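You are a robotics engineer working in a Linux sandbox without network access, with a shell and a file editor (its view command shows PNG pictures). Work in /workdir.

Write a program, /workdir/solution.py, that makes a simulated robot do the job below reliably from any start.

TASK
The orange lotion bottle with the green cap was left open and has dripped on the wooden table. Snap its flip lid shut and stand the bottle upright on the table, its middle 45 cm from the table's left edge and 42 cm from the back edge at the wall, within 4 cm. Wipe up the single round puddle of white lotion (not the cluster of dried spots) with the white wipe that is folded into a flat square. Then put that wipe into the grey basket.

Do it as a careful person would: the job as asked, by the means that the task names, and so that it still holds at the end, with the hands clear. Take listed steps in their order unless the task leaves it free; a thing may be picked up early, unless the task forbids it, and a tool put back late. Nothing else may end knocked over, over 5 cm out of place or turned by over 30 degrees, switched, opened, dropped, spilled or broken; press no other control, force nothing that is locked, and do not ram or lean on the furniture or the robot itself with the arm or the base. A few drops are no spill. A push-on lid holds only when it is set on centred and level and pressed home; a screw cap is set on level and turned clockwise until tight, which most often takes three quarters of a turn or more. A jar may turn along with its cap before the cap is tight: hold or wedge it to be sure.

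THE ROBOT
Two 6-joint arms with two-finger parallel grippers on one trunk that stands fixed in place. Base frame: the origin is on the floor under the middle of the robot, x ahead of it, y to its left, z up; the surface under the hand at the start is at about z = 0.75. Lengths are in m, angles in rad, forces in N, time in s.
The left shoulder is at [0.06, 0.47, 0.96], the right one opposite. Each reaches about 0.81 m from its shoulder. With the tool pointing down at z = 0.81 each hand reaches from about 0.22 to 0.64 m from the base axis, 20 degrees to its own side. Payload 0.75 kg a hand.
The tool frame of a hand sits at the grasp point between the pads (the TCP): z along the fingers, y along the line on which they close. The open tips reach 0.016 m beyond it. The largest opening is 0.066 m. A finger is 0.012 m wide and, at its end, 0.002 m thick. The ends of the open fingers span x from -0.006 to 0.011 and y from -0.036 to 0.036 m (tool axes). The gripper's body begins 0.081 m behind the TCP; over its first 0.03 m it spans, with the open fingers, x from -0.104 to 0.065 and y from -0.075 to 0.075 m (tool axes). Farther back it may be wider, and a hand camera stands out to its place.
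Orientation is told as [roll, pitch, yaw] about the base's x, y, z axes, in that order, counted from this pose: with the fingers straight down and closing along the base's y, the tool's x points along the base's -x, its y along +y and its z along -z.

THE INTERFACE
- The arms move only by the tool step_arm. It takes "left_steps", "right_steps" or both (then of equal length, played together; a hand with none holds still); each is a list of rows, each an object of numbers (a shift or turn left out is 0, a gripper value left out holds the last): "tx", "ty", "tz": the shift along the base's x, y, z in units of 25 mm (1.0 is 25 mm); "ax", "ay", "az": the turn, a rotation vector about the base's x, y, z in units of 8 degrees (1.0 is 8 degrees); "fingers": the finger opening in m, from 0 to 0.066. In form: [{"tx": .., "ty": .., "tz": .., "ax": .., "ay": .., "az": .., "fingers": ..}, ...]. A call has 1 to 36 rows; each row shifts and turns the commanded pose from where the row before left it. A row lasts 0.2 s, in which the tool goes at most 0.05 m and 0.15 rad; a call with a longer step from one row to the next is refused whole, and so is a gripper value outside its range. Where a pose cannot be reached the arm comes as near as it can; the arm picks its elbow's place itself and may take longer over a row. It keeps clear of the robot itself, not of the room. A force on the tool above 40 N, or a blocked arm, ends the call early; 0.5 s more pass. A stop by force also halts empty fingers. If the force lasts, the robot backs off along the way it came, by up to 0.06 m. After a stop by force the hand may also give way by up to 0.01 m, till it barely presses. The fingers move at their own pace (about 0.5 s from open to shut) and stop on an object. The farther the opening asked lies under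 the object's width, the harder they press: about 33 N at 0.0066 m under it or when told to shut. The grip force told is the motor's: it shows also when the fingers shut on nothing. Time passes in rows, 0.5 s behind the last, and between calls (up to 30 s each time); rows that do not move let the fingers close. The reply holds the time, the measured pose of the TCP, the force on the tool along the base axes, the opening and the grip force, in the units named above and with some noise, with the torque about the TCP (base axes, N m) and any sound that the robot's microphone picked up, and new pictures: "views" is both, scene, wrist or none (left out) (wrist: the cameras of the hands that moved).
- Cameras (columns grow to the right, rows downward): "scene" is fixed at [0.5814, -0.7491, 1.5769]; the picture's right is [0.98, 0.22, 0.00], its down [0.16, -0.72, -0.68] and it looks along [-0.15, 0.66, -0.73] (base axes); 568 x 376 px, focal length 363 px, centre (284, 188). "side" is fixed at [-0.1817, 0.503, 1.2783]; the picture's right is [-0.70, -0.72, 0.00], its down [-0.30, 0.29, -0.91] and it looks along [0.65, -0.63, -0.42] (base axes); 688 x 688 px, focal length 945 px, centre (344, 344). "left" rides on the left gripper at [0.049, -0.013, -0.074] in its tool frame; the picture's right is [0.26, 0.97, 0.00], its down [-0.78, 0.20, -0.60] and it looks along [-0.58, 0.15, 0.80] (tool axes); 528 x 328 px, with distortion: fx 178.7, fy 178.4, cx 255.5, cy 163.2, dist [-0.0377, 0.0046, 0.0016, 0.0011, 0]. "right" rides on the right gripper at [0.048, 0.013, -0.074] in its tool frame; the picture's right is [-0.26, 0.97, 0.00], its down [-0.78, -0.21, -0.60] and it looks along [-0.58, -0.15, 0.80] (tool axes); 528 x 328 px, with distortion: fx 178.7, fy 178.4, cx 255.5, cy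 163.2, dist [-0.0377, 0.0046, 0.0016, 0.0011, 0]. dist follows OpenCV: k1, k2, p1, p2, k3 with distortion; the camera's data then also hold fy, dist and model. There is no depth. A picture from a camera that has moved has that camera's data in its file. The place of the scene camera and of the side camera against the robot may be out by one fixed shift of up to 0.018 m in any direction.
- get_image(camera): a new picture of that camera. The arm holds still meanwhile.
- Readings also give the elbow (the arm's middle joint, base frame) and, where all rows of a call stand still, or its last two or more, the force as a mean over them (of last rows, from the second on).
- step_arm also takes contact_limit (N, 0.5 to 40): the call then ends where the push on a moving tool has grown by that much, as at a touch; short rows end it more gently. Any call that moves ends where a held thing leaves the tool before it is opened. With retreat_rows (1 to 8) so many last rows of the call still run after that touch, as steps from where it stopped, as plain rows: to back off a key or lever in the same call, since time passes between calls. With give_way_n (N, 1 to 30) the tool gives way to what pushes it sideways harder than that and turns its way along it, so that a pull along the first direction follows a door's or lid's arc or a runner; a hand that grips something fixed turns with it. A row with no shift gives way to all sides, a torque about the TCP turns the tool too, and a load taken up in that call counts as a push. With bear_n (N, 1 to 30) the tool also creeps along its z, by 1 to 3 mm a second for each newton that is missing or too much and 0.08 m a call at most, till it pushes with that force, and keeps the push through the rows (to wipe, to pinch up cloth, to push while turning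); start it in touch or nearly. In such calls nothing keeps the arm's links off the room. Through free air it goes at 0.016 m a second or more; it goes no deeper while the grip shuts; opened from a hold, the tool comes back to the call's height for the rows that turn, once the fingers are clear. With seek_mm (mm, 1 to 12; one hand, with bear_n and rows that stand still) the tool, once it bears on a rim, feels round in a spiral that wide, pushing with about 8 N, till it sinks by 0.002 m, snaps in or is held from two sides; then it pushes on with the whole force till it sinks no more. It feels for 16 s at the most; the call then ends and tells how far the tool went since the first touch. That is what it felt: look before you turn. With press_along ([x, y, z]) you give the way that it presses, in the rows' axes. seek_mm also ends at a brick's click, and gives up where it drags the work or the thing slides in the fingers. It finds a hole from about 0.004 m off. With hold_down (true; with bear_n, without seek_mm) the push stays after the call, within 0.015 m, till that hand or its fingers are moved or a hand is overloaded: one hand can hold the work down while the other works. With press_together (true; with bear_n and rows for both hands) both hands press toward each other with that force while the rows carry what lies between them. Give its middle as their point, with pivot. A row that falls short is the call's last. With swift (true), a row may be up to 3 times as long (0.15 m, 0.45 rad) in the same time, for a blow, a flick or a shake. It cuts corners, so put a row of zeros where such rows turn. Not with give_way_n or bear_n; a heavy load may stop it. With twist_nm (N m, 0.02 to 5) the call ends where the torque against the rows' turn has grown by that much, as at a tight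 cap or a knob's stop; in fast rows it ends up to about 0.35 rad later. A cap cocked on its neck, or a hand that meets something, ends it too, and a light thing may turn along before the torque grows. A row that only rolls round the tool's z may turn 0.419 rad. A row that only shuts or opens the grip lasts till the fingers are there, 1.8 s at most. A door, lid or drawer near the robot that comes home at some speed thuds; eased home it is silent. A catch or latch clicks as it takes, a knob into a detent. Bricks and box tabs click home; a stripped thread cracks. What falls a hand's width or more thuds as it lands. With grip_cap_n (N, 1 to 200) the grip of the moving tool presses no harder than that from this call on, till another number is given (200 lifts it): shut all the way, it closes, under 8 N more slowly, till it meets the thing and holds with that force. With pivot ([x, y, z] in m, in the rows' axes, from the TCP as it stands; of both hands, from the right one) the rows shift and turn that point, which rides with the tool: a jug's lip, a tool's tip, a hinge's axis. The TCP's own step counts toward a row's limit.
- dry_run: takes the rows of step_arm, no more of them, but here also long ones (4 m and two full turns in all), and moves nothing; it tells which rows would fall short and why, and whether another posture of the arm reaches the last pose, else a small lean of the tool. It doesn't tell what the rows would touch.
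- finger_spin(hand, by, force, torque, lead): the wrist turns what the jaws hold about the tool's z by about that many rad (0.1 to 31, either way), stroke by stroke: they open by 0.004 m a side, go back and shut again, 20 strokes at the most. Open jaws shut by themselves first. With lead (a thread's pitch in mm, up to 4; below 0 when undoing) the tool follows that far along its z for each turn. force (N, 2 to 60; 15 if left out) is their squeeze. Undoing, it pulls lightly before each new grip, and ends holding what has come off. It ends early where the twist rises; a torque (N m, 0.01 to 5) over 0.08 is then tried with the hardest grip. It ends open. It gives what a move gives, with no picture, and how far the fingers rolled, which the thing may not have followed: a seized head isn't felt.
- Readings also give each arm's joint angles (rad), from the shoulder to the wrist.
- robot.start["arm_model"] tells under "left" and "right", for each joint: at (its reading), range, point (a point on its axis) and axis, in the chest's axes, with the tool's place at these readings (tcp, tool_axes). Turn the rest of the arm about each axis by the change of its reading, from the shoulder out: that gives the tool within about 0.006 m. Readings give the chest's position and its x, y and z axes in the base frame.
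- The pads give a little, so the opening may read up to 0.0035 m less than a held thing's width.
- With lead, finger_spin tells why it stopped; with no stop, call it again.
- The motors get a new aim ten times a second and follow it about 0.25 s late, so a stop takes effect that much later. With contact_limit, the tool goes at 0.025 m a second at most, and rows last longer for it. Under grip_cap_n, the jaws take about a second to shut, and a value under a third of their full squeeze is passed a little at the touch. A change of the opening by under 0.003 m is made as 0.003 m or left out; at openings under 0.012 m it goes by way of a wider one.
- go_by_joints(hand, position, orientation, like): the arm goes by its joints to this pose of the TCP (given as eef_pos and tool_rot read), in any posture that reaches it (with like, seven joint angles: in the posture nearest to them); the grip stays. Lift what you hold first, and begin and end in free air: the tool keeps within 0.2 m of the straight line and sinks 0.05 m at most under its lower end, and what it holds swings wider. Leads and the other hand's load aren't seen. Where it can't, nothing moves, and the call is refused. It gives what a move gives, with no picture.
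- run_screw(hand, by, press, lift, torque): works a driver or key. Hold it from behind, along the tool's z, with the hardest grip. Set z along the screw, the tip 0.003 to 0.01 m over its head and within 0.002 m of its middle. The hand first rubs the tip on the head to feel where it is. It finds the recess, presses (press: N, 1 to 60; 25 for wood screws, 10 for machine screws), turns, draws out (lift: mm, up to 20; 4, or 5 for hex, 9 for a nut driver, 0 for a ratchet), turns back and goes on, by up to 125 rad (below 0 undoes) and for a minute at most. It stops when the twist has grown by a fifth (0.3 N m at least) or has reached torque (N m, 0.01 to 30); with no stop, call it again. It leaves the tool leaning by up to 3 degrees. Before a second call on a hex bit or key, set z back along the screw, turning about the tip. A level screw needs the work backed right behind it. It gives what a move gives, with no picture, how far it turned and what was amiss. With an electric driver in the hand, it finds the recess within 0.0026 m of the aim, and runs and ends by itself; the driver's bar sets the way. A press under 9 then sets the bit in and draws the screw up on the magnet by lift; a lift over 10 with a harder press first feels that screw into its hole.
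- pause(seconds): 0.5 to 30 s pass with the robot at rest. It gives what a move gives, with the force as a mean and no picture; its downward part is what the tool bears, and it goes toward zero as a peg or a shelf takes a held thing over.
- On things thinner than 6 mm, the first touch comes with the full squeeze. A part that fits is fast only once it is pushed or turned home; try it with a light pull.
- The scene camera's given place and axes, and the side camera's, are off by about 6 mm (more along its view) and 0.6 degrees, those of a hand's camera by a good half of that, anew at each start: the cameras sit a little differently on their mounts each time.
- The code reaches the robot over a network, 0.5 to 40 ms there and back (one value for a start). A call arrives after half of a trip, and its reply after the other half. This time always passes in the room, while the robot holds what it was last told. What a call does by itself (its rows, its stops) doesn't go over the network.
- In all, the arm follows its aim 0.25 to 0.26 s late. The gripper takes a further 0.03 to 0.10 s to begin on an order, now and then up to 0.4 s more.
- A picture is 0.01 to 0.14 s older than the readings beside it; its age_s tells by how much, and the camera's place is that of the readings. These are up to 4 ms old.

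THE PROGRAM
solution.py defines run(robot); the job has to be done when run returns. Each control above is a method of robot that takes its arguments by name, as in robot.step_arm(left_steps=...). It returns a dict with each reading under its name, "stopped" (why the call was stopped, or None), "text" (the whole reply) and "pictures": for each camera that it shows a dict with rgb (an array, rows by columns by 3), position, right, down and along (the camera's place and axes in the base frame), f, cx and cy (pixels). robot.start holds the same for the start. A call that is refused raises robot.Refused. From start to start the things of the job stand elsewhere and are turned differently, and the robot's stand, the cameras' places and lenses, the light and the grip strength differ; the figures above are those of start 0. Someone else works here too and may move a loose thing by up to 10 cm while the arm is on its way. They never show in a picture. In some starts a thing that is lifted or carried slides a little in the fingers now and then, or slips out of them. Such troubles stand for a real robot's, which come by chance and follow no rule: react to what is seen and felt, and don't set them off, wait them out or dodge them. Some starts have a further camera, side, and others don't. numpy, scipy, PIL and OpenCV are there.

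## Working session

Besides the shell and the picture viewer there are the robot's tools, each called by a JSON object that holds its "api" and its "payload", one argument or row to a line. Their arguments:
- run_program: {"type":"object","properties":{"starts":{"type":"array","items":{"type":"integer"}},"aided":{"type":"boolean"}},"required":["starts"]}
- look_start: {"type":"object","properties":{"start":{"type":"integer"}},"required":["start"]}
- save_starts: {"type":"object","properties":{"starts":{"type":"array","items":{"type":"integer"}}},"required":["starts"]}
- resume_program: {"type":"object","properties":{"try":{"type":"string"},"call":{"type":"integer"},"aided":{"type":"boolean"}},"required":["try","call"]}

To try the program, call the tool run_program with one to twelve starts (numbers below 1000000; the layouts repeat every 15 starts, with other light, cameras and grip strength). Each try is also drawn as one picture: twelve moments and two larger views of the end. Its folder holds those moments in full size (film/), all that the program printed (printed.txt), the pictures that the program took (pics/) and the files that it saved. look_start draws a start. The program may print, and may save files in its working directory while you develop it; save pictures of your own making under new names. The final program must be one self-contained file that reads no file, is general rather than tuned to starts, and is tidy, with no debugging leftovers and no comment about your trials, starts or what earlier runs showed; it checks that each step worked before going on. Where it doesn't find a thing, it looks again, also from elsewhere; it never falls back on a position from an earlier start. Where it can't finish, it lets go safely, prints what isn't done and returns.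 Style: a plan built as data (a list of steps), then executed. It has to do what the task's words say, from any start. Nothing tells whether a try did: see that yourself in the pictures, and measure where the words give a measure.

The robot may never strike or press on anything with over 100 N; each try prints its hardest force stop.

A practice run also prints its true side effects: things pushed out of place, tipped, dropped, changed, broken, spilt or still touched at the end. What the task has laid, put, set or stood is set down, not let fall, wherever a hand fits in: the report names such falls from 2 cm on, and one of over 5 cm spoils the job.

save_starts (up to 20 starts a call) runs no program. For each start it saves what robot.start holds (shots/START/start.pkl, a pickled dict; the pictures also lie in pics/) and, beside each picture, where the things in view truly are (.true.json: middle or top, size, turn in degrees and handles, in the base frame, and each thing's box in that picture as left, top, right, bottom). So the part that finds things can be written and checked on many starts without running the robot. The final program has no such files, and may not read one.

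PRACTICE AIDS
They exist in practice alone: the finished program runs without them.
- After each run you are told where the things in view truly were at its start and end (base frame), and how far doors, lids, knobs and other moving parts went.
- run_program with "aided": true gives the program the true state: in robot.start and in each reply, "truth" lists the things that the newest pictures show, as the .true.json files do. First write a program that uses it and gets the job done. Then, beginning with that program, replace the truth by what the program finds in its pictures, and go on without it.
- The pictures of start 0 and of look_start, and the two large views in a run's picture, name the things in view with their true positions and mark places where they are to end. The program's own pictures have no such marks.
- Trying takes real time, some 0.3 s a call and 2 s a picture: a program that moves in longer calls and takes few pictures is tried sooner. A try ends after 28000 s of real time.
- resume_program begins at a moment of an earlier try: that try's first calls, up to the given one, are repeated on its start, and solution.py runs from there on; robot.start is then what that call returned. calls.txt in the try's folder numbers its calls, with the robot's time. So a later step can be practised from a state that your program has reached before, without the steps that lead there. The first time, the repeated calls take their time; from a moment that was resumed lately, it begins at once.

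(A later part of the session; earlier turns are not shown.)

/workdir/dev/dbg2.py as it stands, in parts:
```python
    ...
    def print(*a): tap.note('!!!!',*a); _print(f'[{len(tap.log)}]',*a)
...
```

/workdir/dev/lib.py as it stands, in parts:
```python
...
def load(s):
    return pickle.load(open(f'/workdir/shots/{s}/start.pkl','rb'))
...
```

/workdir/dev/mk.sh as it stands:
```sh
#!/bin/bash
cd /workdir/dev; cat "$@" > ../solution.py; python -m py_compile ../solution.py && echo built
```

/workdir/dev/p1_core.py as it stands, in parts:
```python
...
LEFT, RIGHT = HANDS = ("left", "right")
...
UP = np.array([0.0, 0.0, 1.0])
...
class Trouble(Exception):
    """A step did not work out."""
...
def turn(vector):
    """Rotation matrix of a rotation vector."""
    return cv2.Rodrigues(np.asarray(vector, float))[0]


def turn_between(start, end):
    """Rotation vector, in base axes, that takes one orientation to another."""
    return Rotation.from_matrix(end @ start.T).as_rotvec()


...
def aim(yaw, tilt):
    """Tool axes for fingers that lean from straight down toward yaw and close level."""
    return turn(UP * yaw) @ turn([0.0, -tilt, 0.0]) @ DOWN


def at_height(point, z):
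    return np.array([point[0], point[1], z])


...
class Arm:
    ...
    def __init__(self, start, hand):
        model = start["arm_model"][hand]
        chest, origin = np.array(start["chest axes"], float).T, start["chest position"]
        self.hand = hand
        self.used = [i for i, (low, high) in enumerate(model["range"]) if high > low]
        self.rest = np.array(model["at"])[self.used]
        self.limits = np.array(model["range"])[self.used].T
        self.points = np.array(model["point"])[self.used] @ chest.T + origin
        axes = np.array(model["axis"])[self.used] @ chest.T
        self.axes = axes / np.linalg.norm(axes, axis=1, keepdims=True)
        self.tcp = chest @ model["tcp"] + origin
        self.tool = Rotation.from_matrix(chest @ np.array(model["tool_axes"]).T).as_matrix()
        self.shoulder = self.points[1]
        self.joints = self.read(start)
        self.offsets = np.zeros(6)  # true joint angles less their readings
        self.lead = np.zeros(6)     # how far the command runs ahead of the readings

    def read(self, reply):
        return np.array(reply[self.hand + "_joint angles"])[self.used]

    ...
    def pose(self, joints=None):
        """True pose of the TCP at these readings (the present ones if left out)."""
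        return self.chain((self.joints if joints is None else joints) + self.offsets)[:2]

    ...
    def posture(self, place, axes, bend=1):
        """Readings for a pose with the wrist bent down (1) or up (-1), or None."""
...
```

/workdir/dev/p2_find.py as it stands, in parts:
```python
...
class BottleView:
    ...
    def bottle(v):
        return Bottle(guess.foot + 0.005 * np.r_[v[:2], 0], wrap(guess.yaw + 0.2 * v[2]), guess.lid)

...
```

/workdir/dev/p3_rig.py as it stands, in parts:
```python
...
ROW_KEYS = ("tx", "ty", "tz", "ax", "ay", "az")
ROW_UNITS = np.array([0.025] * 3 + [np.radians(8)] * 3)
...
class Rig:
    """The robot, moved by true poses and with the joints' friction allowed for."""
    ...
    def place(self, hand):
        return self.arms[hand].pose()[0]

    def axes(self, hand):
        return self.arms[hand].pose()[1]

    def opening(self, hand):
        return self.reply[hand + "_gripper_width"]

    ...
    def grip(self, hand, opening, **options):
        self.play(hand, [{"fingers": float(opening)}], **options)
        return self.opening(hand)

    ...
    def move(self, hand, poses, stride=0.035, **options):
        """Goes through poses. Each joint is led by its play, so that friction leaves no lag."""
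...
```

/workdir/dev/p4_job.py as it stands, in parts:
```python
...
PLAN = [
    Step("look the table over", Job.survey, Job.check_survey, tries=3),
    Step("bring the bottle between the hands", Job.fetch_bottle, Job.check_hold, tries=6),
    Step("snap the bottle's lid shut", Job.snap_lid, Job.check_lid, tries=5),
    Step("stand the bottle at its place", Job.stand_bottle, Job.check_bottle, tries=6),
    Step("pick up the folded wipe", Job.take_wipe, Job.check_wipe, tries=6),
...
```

```bash
cd /workdir/runs; grep -n "bear_n': 3" 015_start123456/dbg.txt | cut -c1-330; cd ../dev; cat rl.py | head -50; cat sh.py; python - <<'E'
import pickle
L=pickle.load(open('/workdir/runs/015_start59/log.pkl','rb'))
for i in (106,107,108): print(i,L[i]['text']); print(L[i]['kw']['right_steps'][:3])
E
grep -l "robot's body\|passed its limit" ../runs/01[1-5]*/dbg.txt; grep -h "robot's body\|passed its limit" ../runs/01[1-5]*/dbg.txt | cut -c1-330
```

```text
118:97 r t=152 n=7 [ 256.4 -121.3  769.1] tilt 7.7 yaw 43.4 roll -0.0 q [-10.  31.  17.] F [-5.8, -8.2, 10.8] w 0.0027 5.9 {'bear_n': 3} 
119:98 r t=156 n=15 [ 263.8 -227.4  769.3] tilt 10.6 yaw 42.7 roll -0.2 q [-11.  17.   8.] F [4.2, 13.3, 12.4] w 0.0027 6.1 {'bear_n': 3} 
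120:99 r t=159 n=15 [ 273.4 -124.5  769.4] tilt 8.0 yaw 43.3 roll -0.1 q [-9. 31. 14.] F [-4.2, -13.3, 8.0] w 0.0027 6.1 {'bear_n': 3} 
121:100 r t=163 n=15 [ 291.3 -226.3  769.4] tilt 10.9 yaw 43.0 roll -0.2 q [-8. 18.  1.] F [4.3, 15.9, 13.3] w 0.0027 6.5 {'bear_n': 3} 
122:101 r t=166 n=15 [ 300.4 -124.3  769.3] tilt 8.1 yaw 43.2 roll 0.2 q [-8. 32. 10.] F [-4.6, -13.3, 9.0] w 0.0027 6.3 {'bear_n': 3} 
123:102 r t=170 n=15 [ 304.4 -226.9  769.6] tilt 10.9 yaw 42.9 roll -0.1 q [-6. 19. -2.] F [5.8, 15.3, 12.0] w 0.0027 6.7 {'bear_n': 3} 
124:103 r t=173 n=15 [ 286.9 -123.9  769.7] tilt 8.1 yaw 43.3 roll 0.0 q [-9. 32. 12.] F [-4.2, -13.0, 8.4] w 0.0027 6.3 {'bear_n': 3} 
125:104 r t=177 n=15 [ 277.3 -226.7  769.3] tilt 10.8 yaw 42.9 roll -0.2 q [-9. 17.  5.] F [4.8, 15.2, 12.2] w 0.0027 6.7 {'bear_n': 3} 
126:105 r t=180 n=15 [ 260.  -124.2  769.2] tilt 7.9 yaw 43.3 roll -0.2 q [-10.  31.  17.] F [-4.0, -12.4, 8.1] w 0.0027 5.9 {'bear_n': 3} 
127:106 r t=182 n=15 [ 261.7 -165.8  769.8] tilt 10.2 yaw 42.9 roll 0.4 q [-10.  23.  14.] F [3.9, 15.7, 11.0] w 0.0027 6.5 {'bear_n': 3} ["right hand out of reach, approached as far as the arm can: row 9 (row 9: the arm would meet the robot's body; short by 0.006 m and 0.0 rad)"]
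128:107 r t=184 n=7 [ 267.8 -136.4  769.6] tilt 8.0 yaw 43.3 roll -0.1 q [-10.  30.  14.] F [-4.6, -12.1, 6.8] w 0.0027 6.2 {'bear_n': 3} 
129:108 r t=188 n=15 [ 287.6 -238.9  769.7] tilt 11.0 yaw 43.0 roll -0.3 q [-8. 17.  0.] F [4.3, 15.6, 13.8] w 0.0027 6.5 {'bear_n': 3} 
130:109 r t=191 n=15 [ 295.6 -136.8  769.3] tilt 8.1 yaw 43.1 roll 0.1 q [-8. 31. 10.] F [-5.2, -13.5, 9.2] w 0.0027 6.2 {'bear_n': 3} 
# rebuilds pictures of a logged run, with the calibration the run had
from lib import *
import sys
for f in('p1_core.py','p2_find.py','p2b_find.py'):
    if os.path.exists('/workdir/dev/'+f): exec(open('/workdir/dev/'+f).read())
np.set_printoptions(precision=4,suppress=True,linewidth=200)
class Run:
    def __init__(s,name):
        s.dir=sorted(glob.glob(f'/workdir/runs/{name}*'))[0]; s.L=rlog(s.dir); st=s.L[0]
        s.arms={h:Arm(st,h) for h in HANDS}; s.cal=Calibration(s.arms,st)
        e=[r['errors'] for r in s.L if 'errors' in r]
        if e: s.cal.errors=e[-1]
        for h,a in s.arms.items(): a.offsets=s.cal.part(s.cal.errors,h)[:6]
    def pics(s,idx,cams=HANDS+('scene',)):
        out=[]
        for i in idx:
            if i>=len(s.L): break
            r=s.L[i]
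            for n,d in (r.get('pictures') or {}).items():
                if n in cams:
                    p=s.cal.correct(Picture(n,d,s.arms[n].read(r) if n in HANDS else None)); p.i=i; out.append(p)
        return out
def zoom(p,P,r=0.08,size=360,layer=None):
    uv=p.pixels(np.array(P,float)); k=p.lens[0,0]*r/((np.asarray(P)-p.place)@p.axes[:,2]); s=size/(2*abs(k))
    M=np.array([[s,0,size/2-s*uv[0]],[0,s,size/2-s*uv[1]]])
    return cv2.warpAffine(p.rgb if layer is None else layer,M,(size,size),flags=cv2.INTER_LINEAR),(lambda q:np.asarray(q)@M[:,:2].T+M[:,2])
from lib import *
import sys
run=sorted(glob.glob(f'/workdir/runs/{sys.argv[1]}*'))[0]; L=rlog(run); a=int(sys.argv[2]); b=int(sys.argv[3]) if len(sys.argv)>3 else 9999; cams=sys.argv[4].split(',') if len(sys.argv)>4 else None
ims=[];lab=[]
for i,r in enumerate(L):
    if a<=i<=b:
        for n,c in (r.get('pictures') or {}).items():
            if n!='side' and (cams is None or n in cams) or (cams and n in cams):
                im=c['rgb']; ims.append(cv2.resize(im,(528,328)) if n!='scene' else im[24:352,20:548]); lab.append(f'{i} {n}')
print(len(ims)); grid(ims[:16],3 if len(ims)<=12 else 4,'../view/a.png',lab)
106 time_s: 175.4
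left_eef_pos: [0.3001, 0.4213, 1.0247]
left_tool_rot: [0.023, 0.009, -0.188]
left_ft_force: [2.5, -0.4, 0.3]
left_moment: [0.0, 0.03, 0.01]
left_gripper_width: 0.0554
left_grip_force: 0.1
left_joint angles: [0.218, -0.363, 0.0, 2.058, -0.023, 1.457, 0.031]
left_elbow: [0.01, 0.4811, 1.2621]
right_eef_pos: [0.2781, -0.1757, 0.767]
right_tool_rot: [-0.021, -0.171, 0.861]
right_ft_force: [5.2, 16.7, 12.0]
right_moment: [-0.33, 0.29, -0.1]
right_gripper_width: 0.0029
right_grip_force: 5.5
right_joint angles: [0.953, 0.389, 0.0, 2.175, -0.091, 0.412, 0.173]
right_elbow: [0.1582, -0.3319, 1.2149]
right joints allow a turn about the tool's z of: [2.793, -3.142]
chest position: [-0.0001, 0.0002, 0.96]
chest axes: [[1.0, 0.0, 0.0001], [0.0, 1.0, -0.0002], [-0.0001, 0.0002, 1.0]]
[{'tx': -0.26666666666666616, 'ty': 0.0, 'tz': 0.0, 'ax': 0.0, 'ay': 0.0, 'az': 0.0}, {'tx': -0.26666666666666616, 'ty': 0.0, 'tz': 0.0, 'ax': 0.0, 'ay': 0.0, 'az': 0.0}, {'tx': 0.0, 'ty': -0.37538461538461554, 'tz': 0.0, 'ax': 0.0, 'ay': 0.0, 'az': 0.0}]
107 time_s: 177.7
left_eef_pos: [0.3003, 0.4213, 1.0247]
left_tool_rot: [0.023, 0.007, -0.188]
left_ft_force: [4.5, -2.4, 4.2]
left_moment: [0.1, 0.35, 0.05]
left_gripper_width: 0.0554
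left_grip_force: 0.1
left_joint angles: [0.218, -0.365, 0.0, 2.058, -0.023, 1.456, 0.031]
left_elbow: [0.01, 0.4811, 1.2621]
right_eef_pos: [0.2639, -0.1427, 0.7668]
right_tool_rot: [-0.024, -0.14, 0.855]
right_ft_force: [4.1, 14.2, -0.7]
right_moment: [-0.3, 0.13, -0.01]
right_gripper_width: 0.0029
right_grip_force: 5.2
right_joint angles: [1.038, 0.438, 0.0, 2.07, -0.101, 0.504, 0.271]
right_elbow: [0.152, -0.3138, 1.2063]
right joints allow a turn about the tool's z of: [2.793, -3.316]
chest position: [-0.0001, 0.0001, 0.96]
chest axes: [[1.0, 0.0, 0.0001], [0.0, 1.0, -0.0001], [-0.0001, 0.0001, 1.0]]
stops so far: 1, the hardest at 40 N
stopped in row 9 (right hand): the force on the tool passed its limit at 40 N (the readings are from after the stop); the commanded pose is now the measured one
[{'tx': -0.2666666666666673, 'ty': 0.0, 'tz': 0.0, 'ax': 0.0, 'ay': 0.0, 'az': 0.0}, {'tx': -0.2666666666666673, 'ty': 0.0, 'tz': 0.0, 'ax': 0.0, 'ay': 0.0, 'az': 0.0}, {'tx': 0.0, 'ty': 0.37538461538461554, 'tz': 0.0, 'ax': 0.0, 'ay': 0.0, 'az': 0.0}]
108 time_s: 179.7
left_eef_pos: [0.3003, 0.4213, 1.0245]
left_tool_rot: [0.023, 0.007, -0.188]
left_ft_force: [3.6, -2.1, 3.3]
left_moment: [0.06, 0.32, 0.0]
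left_gripper_width: 0.0554
left_grip_force: 0.1
left_joint angles: [0.218, -0.365, 0.0, 2.059, -0.023, 1.454, 0.031]
left_elbow: [0.01, 0.4811, 1.2621]
right_eef_pos: [0.2627, -0.1808, 0.7673]
right_tool_rot: [-0.023, -0.174, 0.855]
right_ft_force: [4.0, 16.3, 9.5]
right_moment: [-0.35, 0.29, -0.07]
right_gripper_width: 0.0029
right_grip_force: 5.5
right_joint angles: [0.984, 0.363, 0.0, 2.227, -0.12, 0.384, 0.237]
right_elbow: [0.15, -0.335, 1.2192]
right joints allow a turn about the tool's z of: [1.92, -0.349]
chest position: [-0.0001, 0.0002, 0.96]
chest axes: [[1.0, 0.0, 0.0001], [0.0, 1.0, -0.0002], [-0.0001, 0.0002, 1.0]]
stops so far: 1, the hardest at 40 N
[{'tx': -0.11437653723075258, 'ty': 0.0, 'tz': 0.0, 'ax': 0.0, 'ay': 0.0, 'az': 0.0}, {'tx': -0.11437653723075258, 'ty': 0.0, 'tz': 0.0, 'ax': 0.0, 'ay': 0.0, 'az': 0.0}, {'tx': 0.0, 'ty': -0.36659523761755275, 'tz': 0.0, 'ax': 0.0, 'ay': 0.0, 'az': 0.0}]
../runs/011_start3/dbg.txt
../runs/012_start4/dbg.txt
../runs/013_start17/dbg.txt
../runs/013_start21/dbg.txt
../runs/015_start123456/dbg.txt
../runs/015_start59/dbg.txt
109 r t=183 n=15 [ 250.4 -249.5  768.4] tilt 9.8 yaw 36.9 roll 0.4 q [-4. 17. 20.] F [14.1, 6.9, 12.2] w 0.0018 21.0 {'bear_n': 3} ["right hand out of reach, approached as far as the arm can: row 15 (row 15: the arm would meet the robot's body; short by 0.003 m and 0.0 rad)"]
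110 r t=183 n=15 [ 250.  -249.8  768.2] tilt 9.8 yaw 36.9 roll 0.4 q [-4. 16. 20.] F [12.2, 4.2, 12.3] w 0.0018 20.6 {'bear_n': 3} ["right hand out of reach, approached as far as the arm can: row 1 (row 1: the arm would meet the robot's body; short by 0.005 m and 0.0 rad)"]
111 r t=186 n=15 [ 249.6 -232.2  768.2] tilt 9.7 yaw 36.8 roll 0.4 q [-5. 18. 23.] F [12.9, 7.4, 12.4] w 0.0018 21.4 {'bear_n': 3} ["right hand out of reach, approached as far as the arm can: row 13 (row 13: the arm would meet the robot's body; short by 0.002 m and 0.0 rad)"]
112 r t=187 n=15 [ 248.5 -232.   767.9] tilt 9.7 yaw 36.9 roll 0.3 q [-5. 18. 23.] F [13.1, 7.0, 12.6] w 0.0018 21.0 {'bear_n': 3} ["right hand out of reach, approached as far as the arm can: row 1 (row 1: the arm would meet the robot's body; short by 0.005 m and 0.0 rad)"]
113 r t=190 n=15 [ 250.4 -208.8  768.2] tilt 9.7 yaw 36.7 roll 0.3 q [-5. 20. 26.] F [12.9, 8.0, 12.5] w 0.0018 20.6 {'bear_n': 3} ["right hand out of reach, approached as far as the arm can: row 13 (row 13: the arm would meet the robot's body; short by 0.002 m and 0.0 rad)"]
114 r t=191 n=15 [ 248.6 -208.3  768.2] tilt 9.7 yaw 36.8 roll 0.3 q [-6. 20. 27.] F [13.7, 7.5, 12.7] w 0.0018 20.3 {'bear_n': 3} ["right hand out of reach, approached as far as the arm can: row 1 (row 1: the arm would meet the robot's body; short by 0.006 m and 0.0 rad)"]
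112 r t=179 n=15 [277.1 -88.  771.3] tilt 8.7 yaw 47.9 roll 0.7 q [-4. 33. 17.] F [-6.5, -11.3, 1.3] w 0.0029 6.2 {'bear_n': 3} ['stopped in row 8 (right hand): the force on the tool passed its limit at 40 N (the readings are from after the stop); the commanded pose is now the measured one'] ## bottle [0.571, 0.096, 0.809] -55.0
113 r t=181 n=16 [ 295.5 -165.7  770.9] tilt 10.1 yaw 47.9 roll 0.7 q [-1. 24.  7.] F [6.7, 14.3, 0.4] w 0.0026 6.7 {'bear_n': 3} ['stopped in row 8 (right hand): the force on the tool passed its limit at 40 N (the readings are from after the stop); the commanded pose is now the measured one'] ## bottle [0.571, 0.096, 0.809] -55
108 r t=181 n=14 [ 267.4 -232.5  768.2] tilt 10.6 yaw 42.0 roll -0.5 q [-10.  18.   9.] F [15.0, 10.9, 12.3] w 0.0029 4.1 {'bear_n': 3} ["right hand out of reach, approached as far as the arm can: row 2 (row 2: the arm would meet the robot's body; short by 0.004 m and 0.0 rad)"] ## bottle [0.569, 0.053, 0.809] -59.0 0 wipe [0.26
109 r t=181 n=4 [ 266.7 -232.5  768. ] tilt 10.6 yaw 42.0 roll -0.5 q [-10.  18.   9.] F [15.0, 10.2, 12.2] w 0.0029 4.2 {'bear_n': 3} ["right hand out of reach, approached as far as the arm can: row 1 (row 1: the arm would meet the robot's body; short by 0.004 m and 0.0 rad)"]
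92 r t=146 n=7 [ 254.5 -116.2  768.3] tilt 7.3 yaw 43.3 roll -0.4 q [-10.  32.  18.] F [-5.8, -8.3, 7.3] w 0.0024 5.5 {'bear_n': 3} ["right hand out of reach, approached as far as the arm can: row 7 (row 7: the arm would meet the robot's body; short by 0.0 m and 0.0 rad)"] ## bottle [0.58, 0.048, 0.809] -60.0 0 wipe [0.248, -0.1
93 r t=148 n=15 [ 258.8 -127.4  767.8] tilt 8.5 yaw 43.2 roll 0.0 q [-10.  29.  17.] F [3.4, 14.7, 6.8] w 0.0024 5.4 {'bear_n': 3} ["right hand out of reach, approached as far as the arm can: row 5 (row 5: the arm would meet the robot's body; short by 0.008 m and 0.0 rad)"] ## bottle [0.58, 0.048, 0.809] -60.0 0 wipe [0.253, -0.
100 r t=167 n=14 [ 268.6 -231.7  768.4] tilt 10.8 yaw 42.4 roll -0.8 q [-12.  16.   9.] F [13.7, 10.0, 10.7] w 0.0024 5.6 {'bear_n': 3} ["right hand out of reach, approached as far as the arm can: row 2 (row 2: the arm would meet the robot's body; short by 0.008 m and 0.0 rad)"] ## bottle [0.58, 0.048, 0.809] -60.0 0 wipe [0.264
101 r t=167 n=4 [ 268.2 -232.3  768.3] tilt 10.7 yaw 42.5 roll -0.8 q [-12.  16.   9.] F [11.8, 10.1, 11.7] w 0.0024 5.4 {'bear_n': 3} ["right hand out of reach, approached as far as the arm can: row 1 (row 1: the arm would meet the robot's body; short by 0.007 m and 0.0 rad)"] ## bottle [0.58, 0.048, 0.809] -60.0 0 wipe [0.264,
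102 r t=170 n=14 [ 258.1 -172.5  768.6] tilt 8.0 yaw 43.0 roll -0.7 q [-11.  25.  15.] F [-4.1, -12.3, 8.1] w 0.0024 5.5 {'bear_n': 3} ["right hand out of reach, approached as far as the arm can: row 10 (row 10: the arm would meet the robot's body; short by 0.008 m and 0.0 rad)"] ## bottle [0.58, 0.048, 0.809] -60.0 0 wipe [0.25
106 r t=182 n=15 [ 261.7 -165.8  769.8] tilt 10.2 yaw 42.9 roll 0.4 q [-10.  23.  14.] F [3.9, 15.7, 11.0] w 0.0027 6.5 {'bear_n': 3} ["right hand out of reach, approached as far as the arm can: row 9 (row 9: the arm would meet the robot's body; short by 0.006 m and 0.0 rad)"]
107 r t=178 n=15 [ 265.5 -143.3  766.8] tilt 8.0 yaw 46.9 roll -0.1 q [-6. 29. 16.] F [4.1, 14.2, -0.7] w 0.0029 5.2 {'bear_n': 3} ['stopped in row 9 (right hand): the force on the tool passed its limit at 40 N (the readings are from after the stop); the commanded pose is now the measured one']
```

```bash
cd /workdir/dev; cat > x4.py <<'E'


import re
def run(robot):
    rig = Rig(robot); arm = rig.arms[RIGHT]
    p0 = np.array(robot.start["right_eef_pos"]); R0 = arm.pose()[1]
    print(p0, arm.pose()[0])
    for y in (-0.13, -0.23):
      for yaw, tilt, spin in ((43,8,0),(43,8,-43),(43,8,47),(20,8,0),(0,8,0),(0,16,0),(20,16,0),(43,16,0),(70,8,0),(90,8,0),(90,16,0)):
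        R = aim(np.radians(yaw), np.radians(tilt)) @ turn([0,0,-np.radians(spin)])
        start = np.array([0.30, y, 0.767])
        rows = [dict(zip(ROW_KEYS, (np.r_[start - p0, turn_between(R0, R)] / ROW_UNITS).tolist()))]
        rows += [{"tx": -0.2}] * 20
        t = robot.dry_run(right_steps=rows)["text"]
        m = re.findall(r"row (\d+): ([^;]*)", t)
        j = arm.posture(at_height((0.26, y), 0.767), R)
        print(y, yaw, tilt, spin, (round(0.30 - 0.005 * (int(m[0][0]) - 1), 3), m[0][1]) if m else t[:100], None if j is None else np.degrees(j[3:]).round())
E
./mk.sh p1_core.py p2_find.py p2b_find.py p3_rig.py p4_job.py x4.py; sed -n '92,100p' ../runs/015_start123456/calls.txt | cut -c1-150
```

```text
built
92 144.1 s step_arm
93 146.3 s step_arm
94 147.6 s step_arm
95 149.3 s step_arm
96 150.1 s step_arm
97 152.0 s step_arm
98 155.6 s step_arm
99 159.1 s step_arm
100 162.6 s step_arm
```

{"api": "resume_program", "payload": {
  "try": "015_start123456",
  "call": 93
}}

```text
start 123456: the program crashed; ended at 146 s after 0 calls; force stops 0; side effects: wipe folded is still touched; wipe folded was laid on the spill, not wiped over it; picture: runs/016_start123456/film.png
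truly, at the start (base frame, m): hand lotion flip lid middle [0.37, 0.099, 0.891], turned to 100.0 degrees (shut 0.0, open 150.0); hand lotion bottle middle [0.371, 0.079, 0.809], turned 1.0 degrees; wooden table top [0.497, -0.13, 0.75], turned -90.0 degrees; folded wet wipe middle [0.339, -0.038, 0.752], its own corners [[0.306, 0.0, 0.75], [0.305, 0.0, 0.75], [0.306, -0.001, 0.751], [0.307, -0.001, 0.751]], 27% lying open; plastic basket middle [0.66, -0.251, 0.788], turned -98.0 degrees; hand lotion cap middle [0.371, 0.079, 0.868], turned 1.0 degrees
truly, at the end (base frame, m): hand lotion flip lid middle [0.575, 0.049, 0.88], turned to -0.0 degrees (shut 0.0, open 150.0); hand lotion bottle middle [0.576, 0.049, 0.809], turned -63.0 degrees; wooden table top [0.497, -0.13, 0.75], turned -90.0 degrees; folded wet wipe middle [0.341, -0.043, 0.802], its own corners [[0.318, -0.027, 0.781], [0.327, -0.029, 0.782], [0.327, -0.026, 0.787], [0.329, -0.02, 0.802]], 13% lying open; plastic basket middle [0.66, -0.251, 0.788], turned -98.0 degrees; hand lotion cap middle [0.576, 0.049, 0.868], turned -63.0 degrees; crumpled wet wipe middle [0.591, -0.174, 0.762], its own corners [[0.531, -0.127, 0.779], [0.552, -0.206, 0.753], [0.62, -0.232, 0.772], [0.622, -0.135, 0.753]], 53% lying open; fresh wet wipe middle [0.62, -0.294, 0.76], its own corners [[0.549, -0.266, 0.76], [0.544, -0.303, 0.76], [0.692, -0.322, 0.76], [0.697, -0.285, 0.76]], 66% lying open; pack of wet wipes middle [0.621, -0.295, 0.759]; foot talc bottle middle [0.775, 0.016, 0.8], turned -93.0 degrees; foot talc cap middle [0.775, 0.016, 0.849], turned -93.0 degrees; foot talc flip lid middle [0.774, 0.016, 0.862], turned to -0.0 degrees (shut 0.0, open 150.0)
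truly, parts that move: hand lotion flip lid turns from 0 (shut) to 150 (open) degrees: 100 at the start, -0 to 100 on the way, -0 at the end; foot talc flip lid turns from 0 (shut) to 150 (open) degrees: -0 at the start, -0 to -0 on the way, -0 at the end; night lotion flip lid turns from 0 (shut) to 150 (open) degrees: -0 at the start, -0 to -0 on the way, -0 at the end; elbow rub flip lid turns from 0 (shut) to 150 (open) degrees: -0 at the start, -0 to -0 on the way, -0 at the end
Traceback (most recent call last):
  File "solution.py", line 1441, in run
    rig = Rig(robot); arm = rig.arms[RIGHT]
  File "solution.py", line 768, in __init__
    self.calibration = Calibration(self.arms, robot.start)
                       ~~~~~~~~~~~^^^^^^^^^^^^^^^^^^^^^^^^
  File "solution.py", line 349, in __init__
    self.scene = Picture("scene", start["pictures"]["scene"])
                                  ~~~~~~~~~~~~~~~~~^^^^^^^^^
KeyError: 'scene'
```

```bash
cd /workdir/dev; sed -i 's/rig = Rig(robot); arm = rig.arms\[RIGHT\]/import pickle; st = dict(robot.start); st.setdefault("arm_model", ARM); arm = Arm(st, RIGHT)/' x4.py; python - <<'E'
import pickle
L=pickle.load(open('/workdir/runs/015_start123456/log.pkl','rb'))
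s=open('/workdir/dev/x4.py').read()
open('/workdir/dev/x4.py','w').write('\n\nARM = '+repr(L[0]['arm_model'])+s)
E
./mk.sh p1_core.py p2_find.py p2b_find.py p3_rig.py p4_job.py x4.py
```

```text
built
```

{"api": "resume_program", "payload": {
  "try": "015_start123456",
  "call": 93
}}

```text
start 123456: the program ran to its end; ended at 146 s after 22 calls; force stops 0; side effects: wipe folded is still touched; wipe folded was laid on the spill, not wiped over it; picture: runs/017_start123456/film.png
truly, at the start (base frame, m): hand lotion flip lid middle [0.37, 0.099, 0.891], turned to 100.0 degrees (shut 0.0, open 150.0); hand lotion bottle middle [0.371, 0.079, 0.809], turned 1.0 degrees; wooden table top [0.497, -0.13, 0.75], turned -90.0 degrees; folded wet wipe middle [0.339, -0.038, 0.752], its own corners [[0.306, 0.0, 0.75], [0.305, 0.0, 0.75], [0.306, -0.001, 0.751], [0.307, -0.001, 0.751]], 27% lying open; plastic basket middle [0.66, -0.251, 0.788], turned -98.0 degrees; hand lotion cap middle [0.371, 0.079, 0.868], turned 1.0 degrees
truly, at the end (base frame, m): hand lotion flip lid middle [0.575, 0.049, 0.88], turned to -0.0 degrees (shut 0.0, open 150.0); hand lotion bottle middle [0.576, 0.049, 0.809], turned -63.0 degrees; wooden table top [0.497, -0.13, 0.75], turned -90.0 degrees; folded wet wipe middle [0.341, -0.043, 0.802], its own corners [[0.318, -0.028, 0.781], [0.327, -0.029, 0.782], [0.327, -0.026, 0.787], [0.329, -0.02, 0.803]], 13% lying open; plastic basket middle [0.66, -0.251, 0.788], turned -98.0 degrees; hand lotion cap middle [0.576, 0.049, 0.868], turned -63.0 degrees; crumpled wet wipe middle [0.591, -0.174, 0.762], its own corners [[0.531, -0.127, 0.779], [0.552, -0.206, 0.753], [0.62, -0.232, 0.772],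 [0.622, -0.135, 0.753]], 53% lying open; fresh wet wipe middle [0.62, -0.294, 0.76], its own corners [[0.549, -0.266, 0.76], [0.544, -0.303, 0.76], [0.692, -0.322, 0.76], [0.697, -0.285, 0.76]], 66% lying open; pack of wet wipes middle [0.621, -0.295, 0.759]; foot talc bottle middle [0.775, 0.016, 0.8], turned -93.0 degrees; foot talc cap middle [0.775, 0.016, 0.849], turned -93.0 degrees; foot talc flip lid middle [0.774, 0.016, 0.862], turned to -0.0 degrees (shut 0.0, open 150.0)
truly, parts that move: hand lotion flip lid turns from 0 (shut) to 150 (open) degrees: 100 at the start, -0 to 100 on the way, -0 at the end; foot talc flip lid turns from 0 (shut) to 150 (open) degrees: -0 at the start, -0 to -0 on the way, -0 at the end
[ 0.3414 -0.0405  0.8203] [ 0.3408972  -0.04075899  0.82004192]
-0.13 43 8 0 (0.215, "the arm would meet the robot's body") [-5. 30. 22.]
-0.13 43 8 -43 (0.205, "the arm would meet the robot's body") [-5. 30. 65.]
-0.13 43 8 47 (0.2, "the arm would meet the robot's body") [ -5.  30. -25.]
-0.13 20 8 0 (0.21, "the arm would meet the robot's body") [-10.  33.  50.]
-0.13 0 8 0 (0.205, "the arm would meet the robot's body") [-12.  36.  73.]
-0.13 0 16 0 (0.21, "the arm would meet the robot's body") [-27.  33.  89.]
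-0.13 20 16 0 (0.22, "the arm would meet the robot's body") [-27.  26.  68.]
-0.13 43 16 0 (0.22, "the arm would meet the robot's body") [-16.  19.  34.]
-0.13 70 8 0 (0.205, "the arm would meet the robot's body") [  3.  30. -14.]
-0.13 90 8 0 every row is in reach [  8.  31. -40.]
-0.13 90 16 0 every row is in reach [ 24.  23. -57.]
-0.23 43 8 0 (0.21, "the arm would meet the robot's body") [-3. 20. 11.]
-0.23 43 8 -43 (0.205, "the arm would meet the robot's body") [-3. 20. 54.]
-0.23 43 8 47 (0.2, "the arm would meet the robot's body") [ -3.  20. -36.]
-0.23 20 8 0 (0.21, "the arm would meet the robot's body") [-12.  22.  43.]
-0.23 0 8 0 (0.205, "the arm would meet the robot's body") [-15.  25.  68.]
-0.23 0 16 0 (0.21, "the arm would meet the robot's body") [-38.  22.  94.]
-0.23 20 16 0 (0.22, "the arm would meet the robot's body") [-39.  15.  73.]
-0.23 43 16 0 (0.22, "the arm would meet the robot's body") [-17.   8.  25.]
-0.23 70 8 0 (0.205, "the arm would meet the robot's body") [  8.  21. -29.]
-0.23 90 8 0 every row is in reach [ 14.  23. -56.]
-0.23 90 16 0 every row is in reach [ 40.  18. -84.]
```

```bash
cd /workdir/dev; ls ../shots | tr '\n' ' '; python - <<'E'
import pickle, numpy as np
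keys={}
for s in range(15):
    st=pickle.load(open(f'/workdir/shots/{s}/start.pkl','rb'))
    keys[s]=[round(float(v),4) for v in st['pictures']['scene']['position']]
src='''

# ---- fault injection, development only
KEYS=%r
SCEN={0:'bottle_shift',1:'wipe_shift',2:'basket_shift',3:'wipe_lost_wiping',4:'wipe_lost_carry',6:'bottle_slide1',8:'bottle_slide2',9:'bottle_out1',10:'goal_shift',11:'no_press',12:'bottle_out2',14:'give_up'}
_run2=run
def run(robot):
    pos=np.array(robot.start['pictures']['scene']['position'])
    scen=SCEN.get(min(KEYS,key=lambda s:np.linalg.norm(pos-KEYS[s])))
    _print('scenario',scen)
    once={}
    def first(k,n=1):
        once[k]=once.get(k,0)+1
        return once[k]==n
    def after(step,f):
        old=step.check
        def new(job): old(job); f(job)
        step.check=new
    def shift(job):
        if scen=='bottle_shift': job.bottle.foot=job.bottle.foot+[0.03,0.07,0]
        if scen=='wipe_shift': job.wipe_spot=job.wipe_spot+[0.05,-0.05,0]
        if scen=='basket_shift': job.basket.centre=job.basket.centre+[-0.04,-0.08,0]
        if scen=='goal_shift': job.goal=job.goal+[-0.05,0.06,0]
    after(PLAN[0],shift)
    if scen=='goal_shift':
        def back(job): job.goal=job.goal-[-0.05,0.06,0]
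        after(PLAN[5],back)
    play,go=Rig.play,Rig.go
    def play2(rig,hand,rows,**o):
        r=play(rig,hand,rows,**o)
        if scen=='wipe_lost_wiping' and o.get('bear_n')==3 and first('w',4):
            print('INJECT'); rig.grip(RIGHT,0.035); rig.move(RIGHT,[(rig.place(RIGHT)+0.04*UP,rig.axes(RIGHT))]); rig.grip(RIGHT,0.0)
        return r
    def go2(rig,hand,place,axes=None,via=(),**o):
        if hand==LEFT and o.get('stride')==0.015 and scen and scen[:-1] in('bottle_slide','bottle_out') and first('b',int(scen[-1])):
            print('INJECT'); rig.move(LEFT,list(via),0.015); w=rig.opening(LEFT); via=()
            if 'slide' in scen: rig.grip(LEFT,w+0.006); rig.grip(LEFT,0.0)
            else:
                rig.grip(LEFT,w+0.012); rig.move(LEFT,[(rig.place(LEFT)-0.05*rig.axes(LEFT)[:,2],rig.axes(LEFT))],0.01); rig.grip(LEFT,0.0)
                raise Trouble('the left hand was stopped on its way')
        if hand==RIGHT and scen=='wipe_lost_carry' and o.get('within')==0.015 and abs(place[2]-0.89)<1e-6 and first('c',2):
            go(rig,hand,place,axes,via,**o); print('INJECT'); rig.grip(RIGHT,0.035); rig.grip(RIGHT,0.0); return
        if hand==RIGHT and scen=='no_press' and o.get('stride')==0.005 and first('p',3):
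            print('INJECT'); go(rig,hand,rig.place(RIGHT)+0.03*UP,axes,within=0.01); raise Trouble('injected: sweep broken off')
        return go(rig,hand,place,axes,via,**o)
    Rig.play,Rig.go=play2,go2
    if scen=='give_up':
        def bad(job): raise Trouble('injected: no way')
        PLAN[5].do=bad; PLAN[5].tries=1
    _run2(robot)
''' % keys
open('dbg3.py','w').write(src)
E
./mk.sh p1_core.py p2_find.py p2b_find.py p3_rig.py p4_job.py dbg.py dbg2.py dbg3.py
```

```text
0 1 10 11 12 13 14 15 16 17 18 19 2 3 4 5 6 7 8 9 built
```

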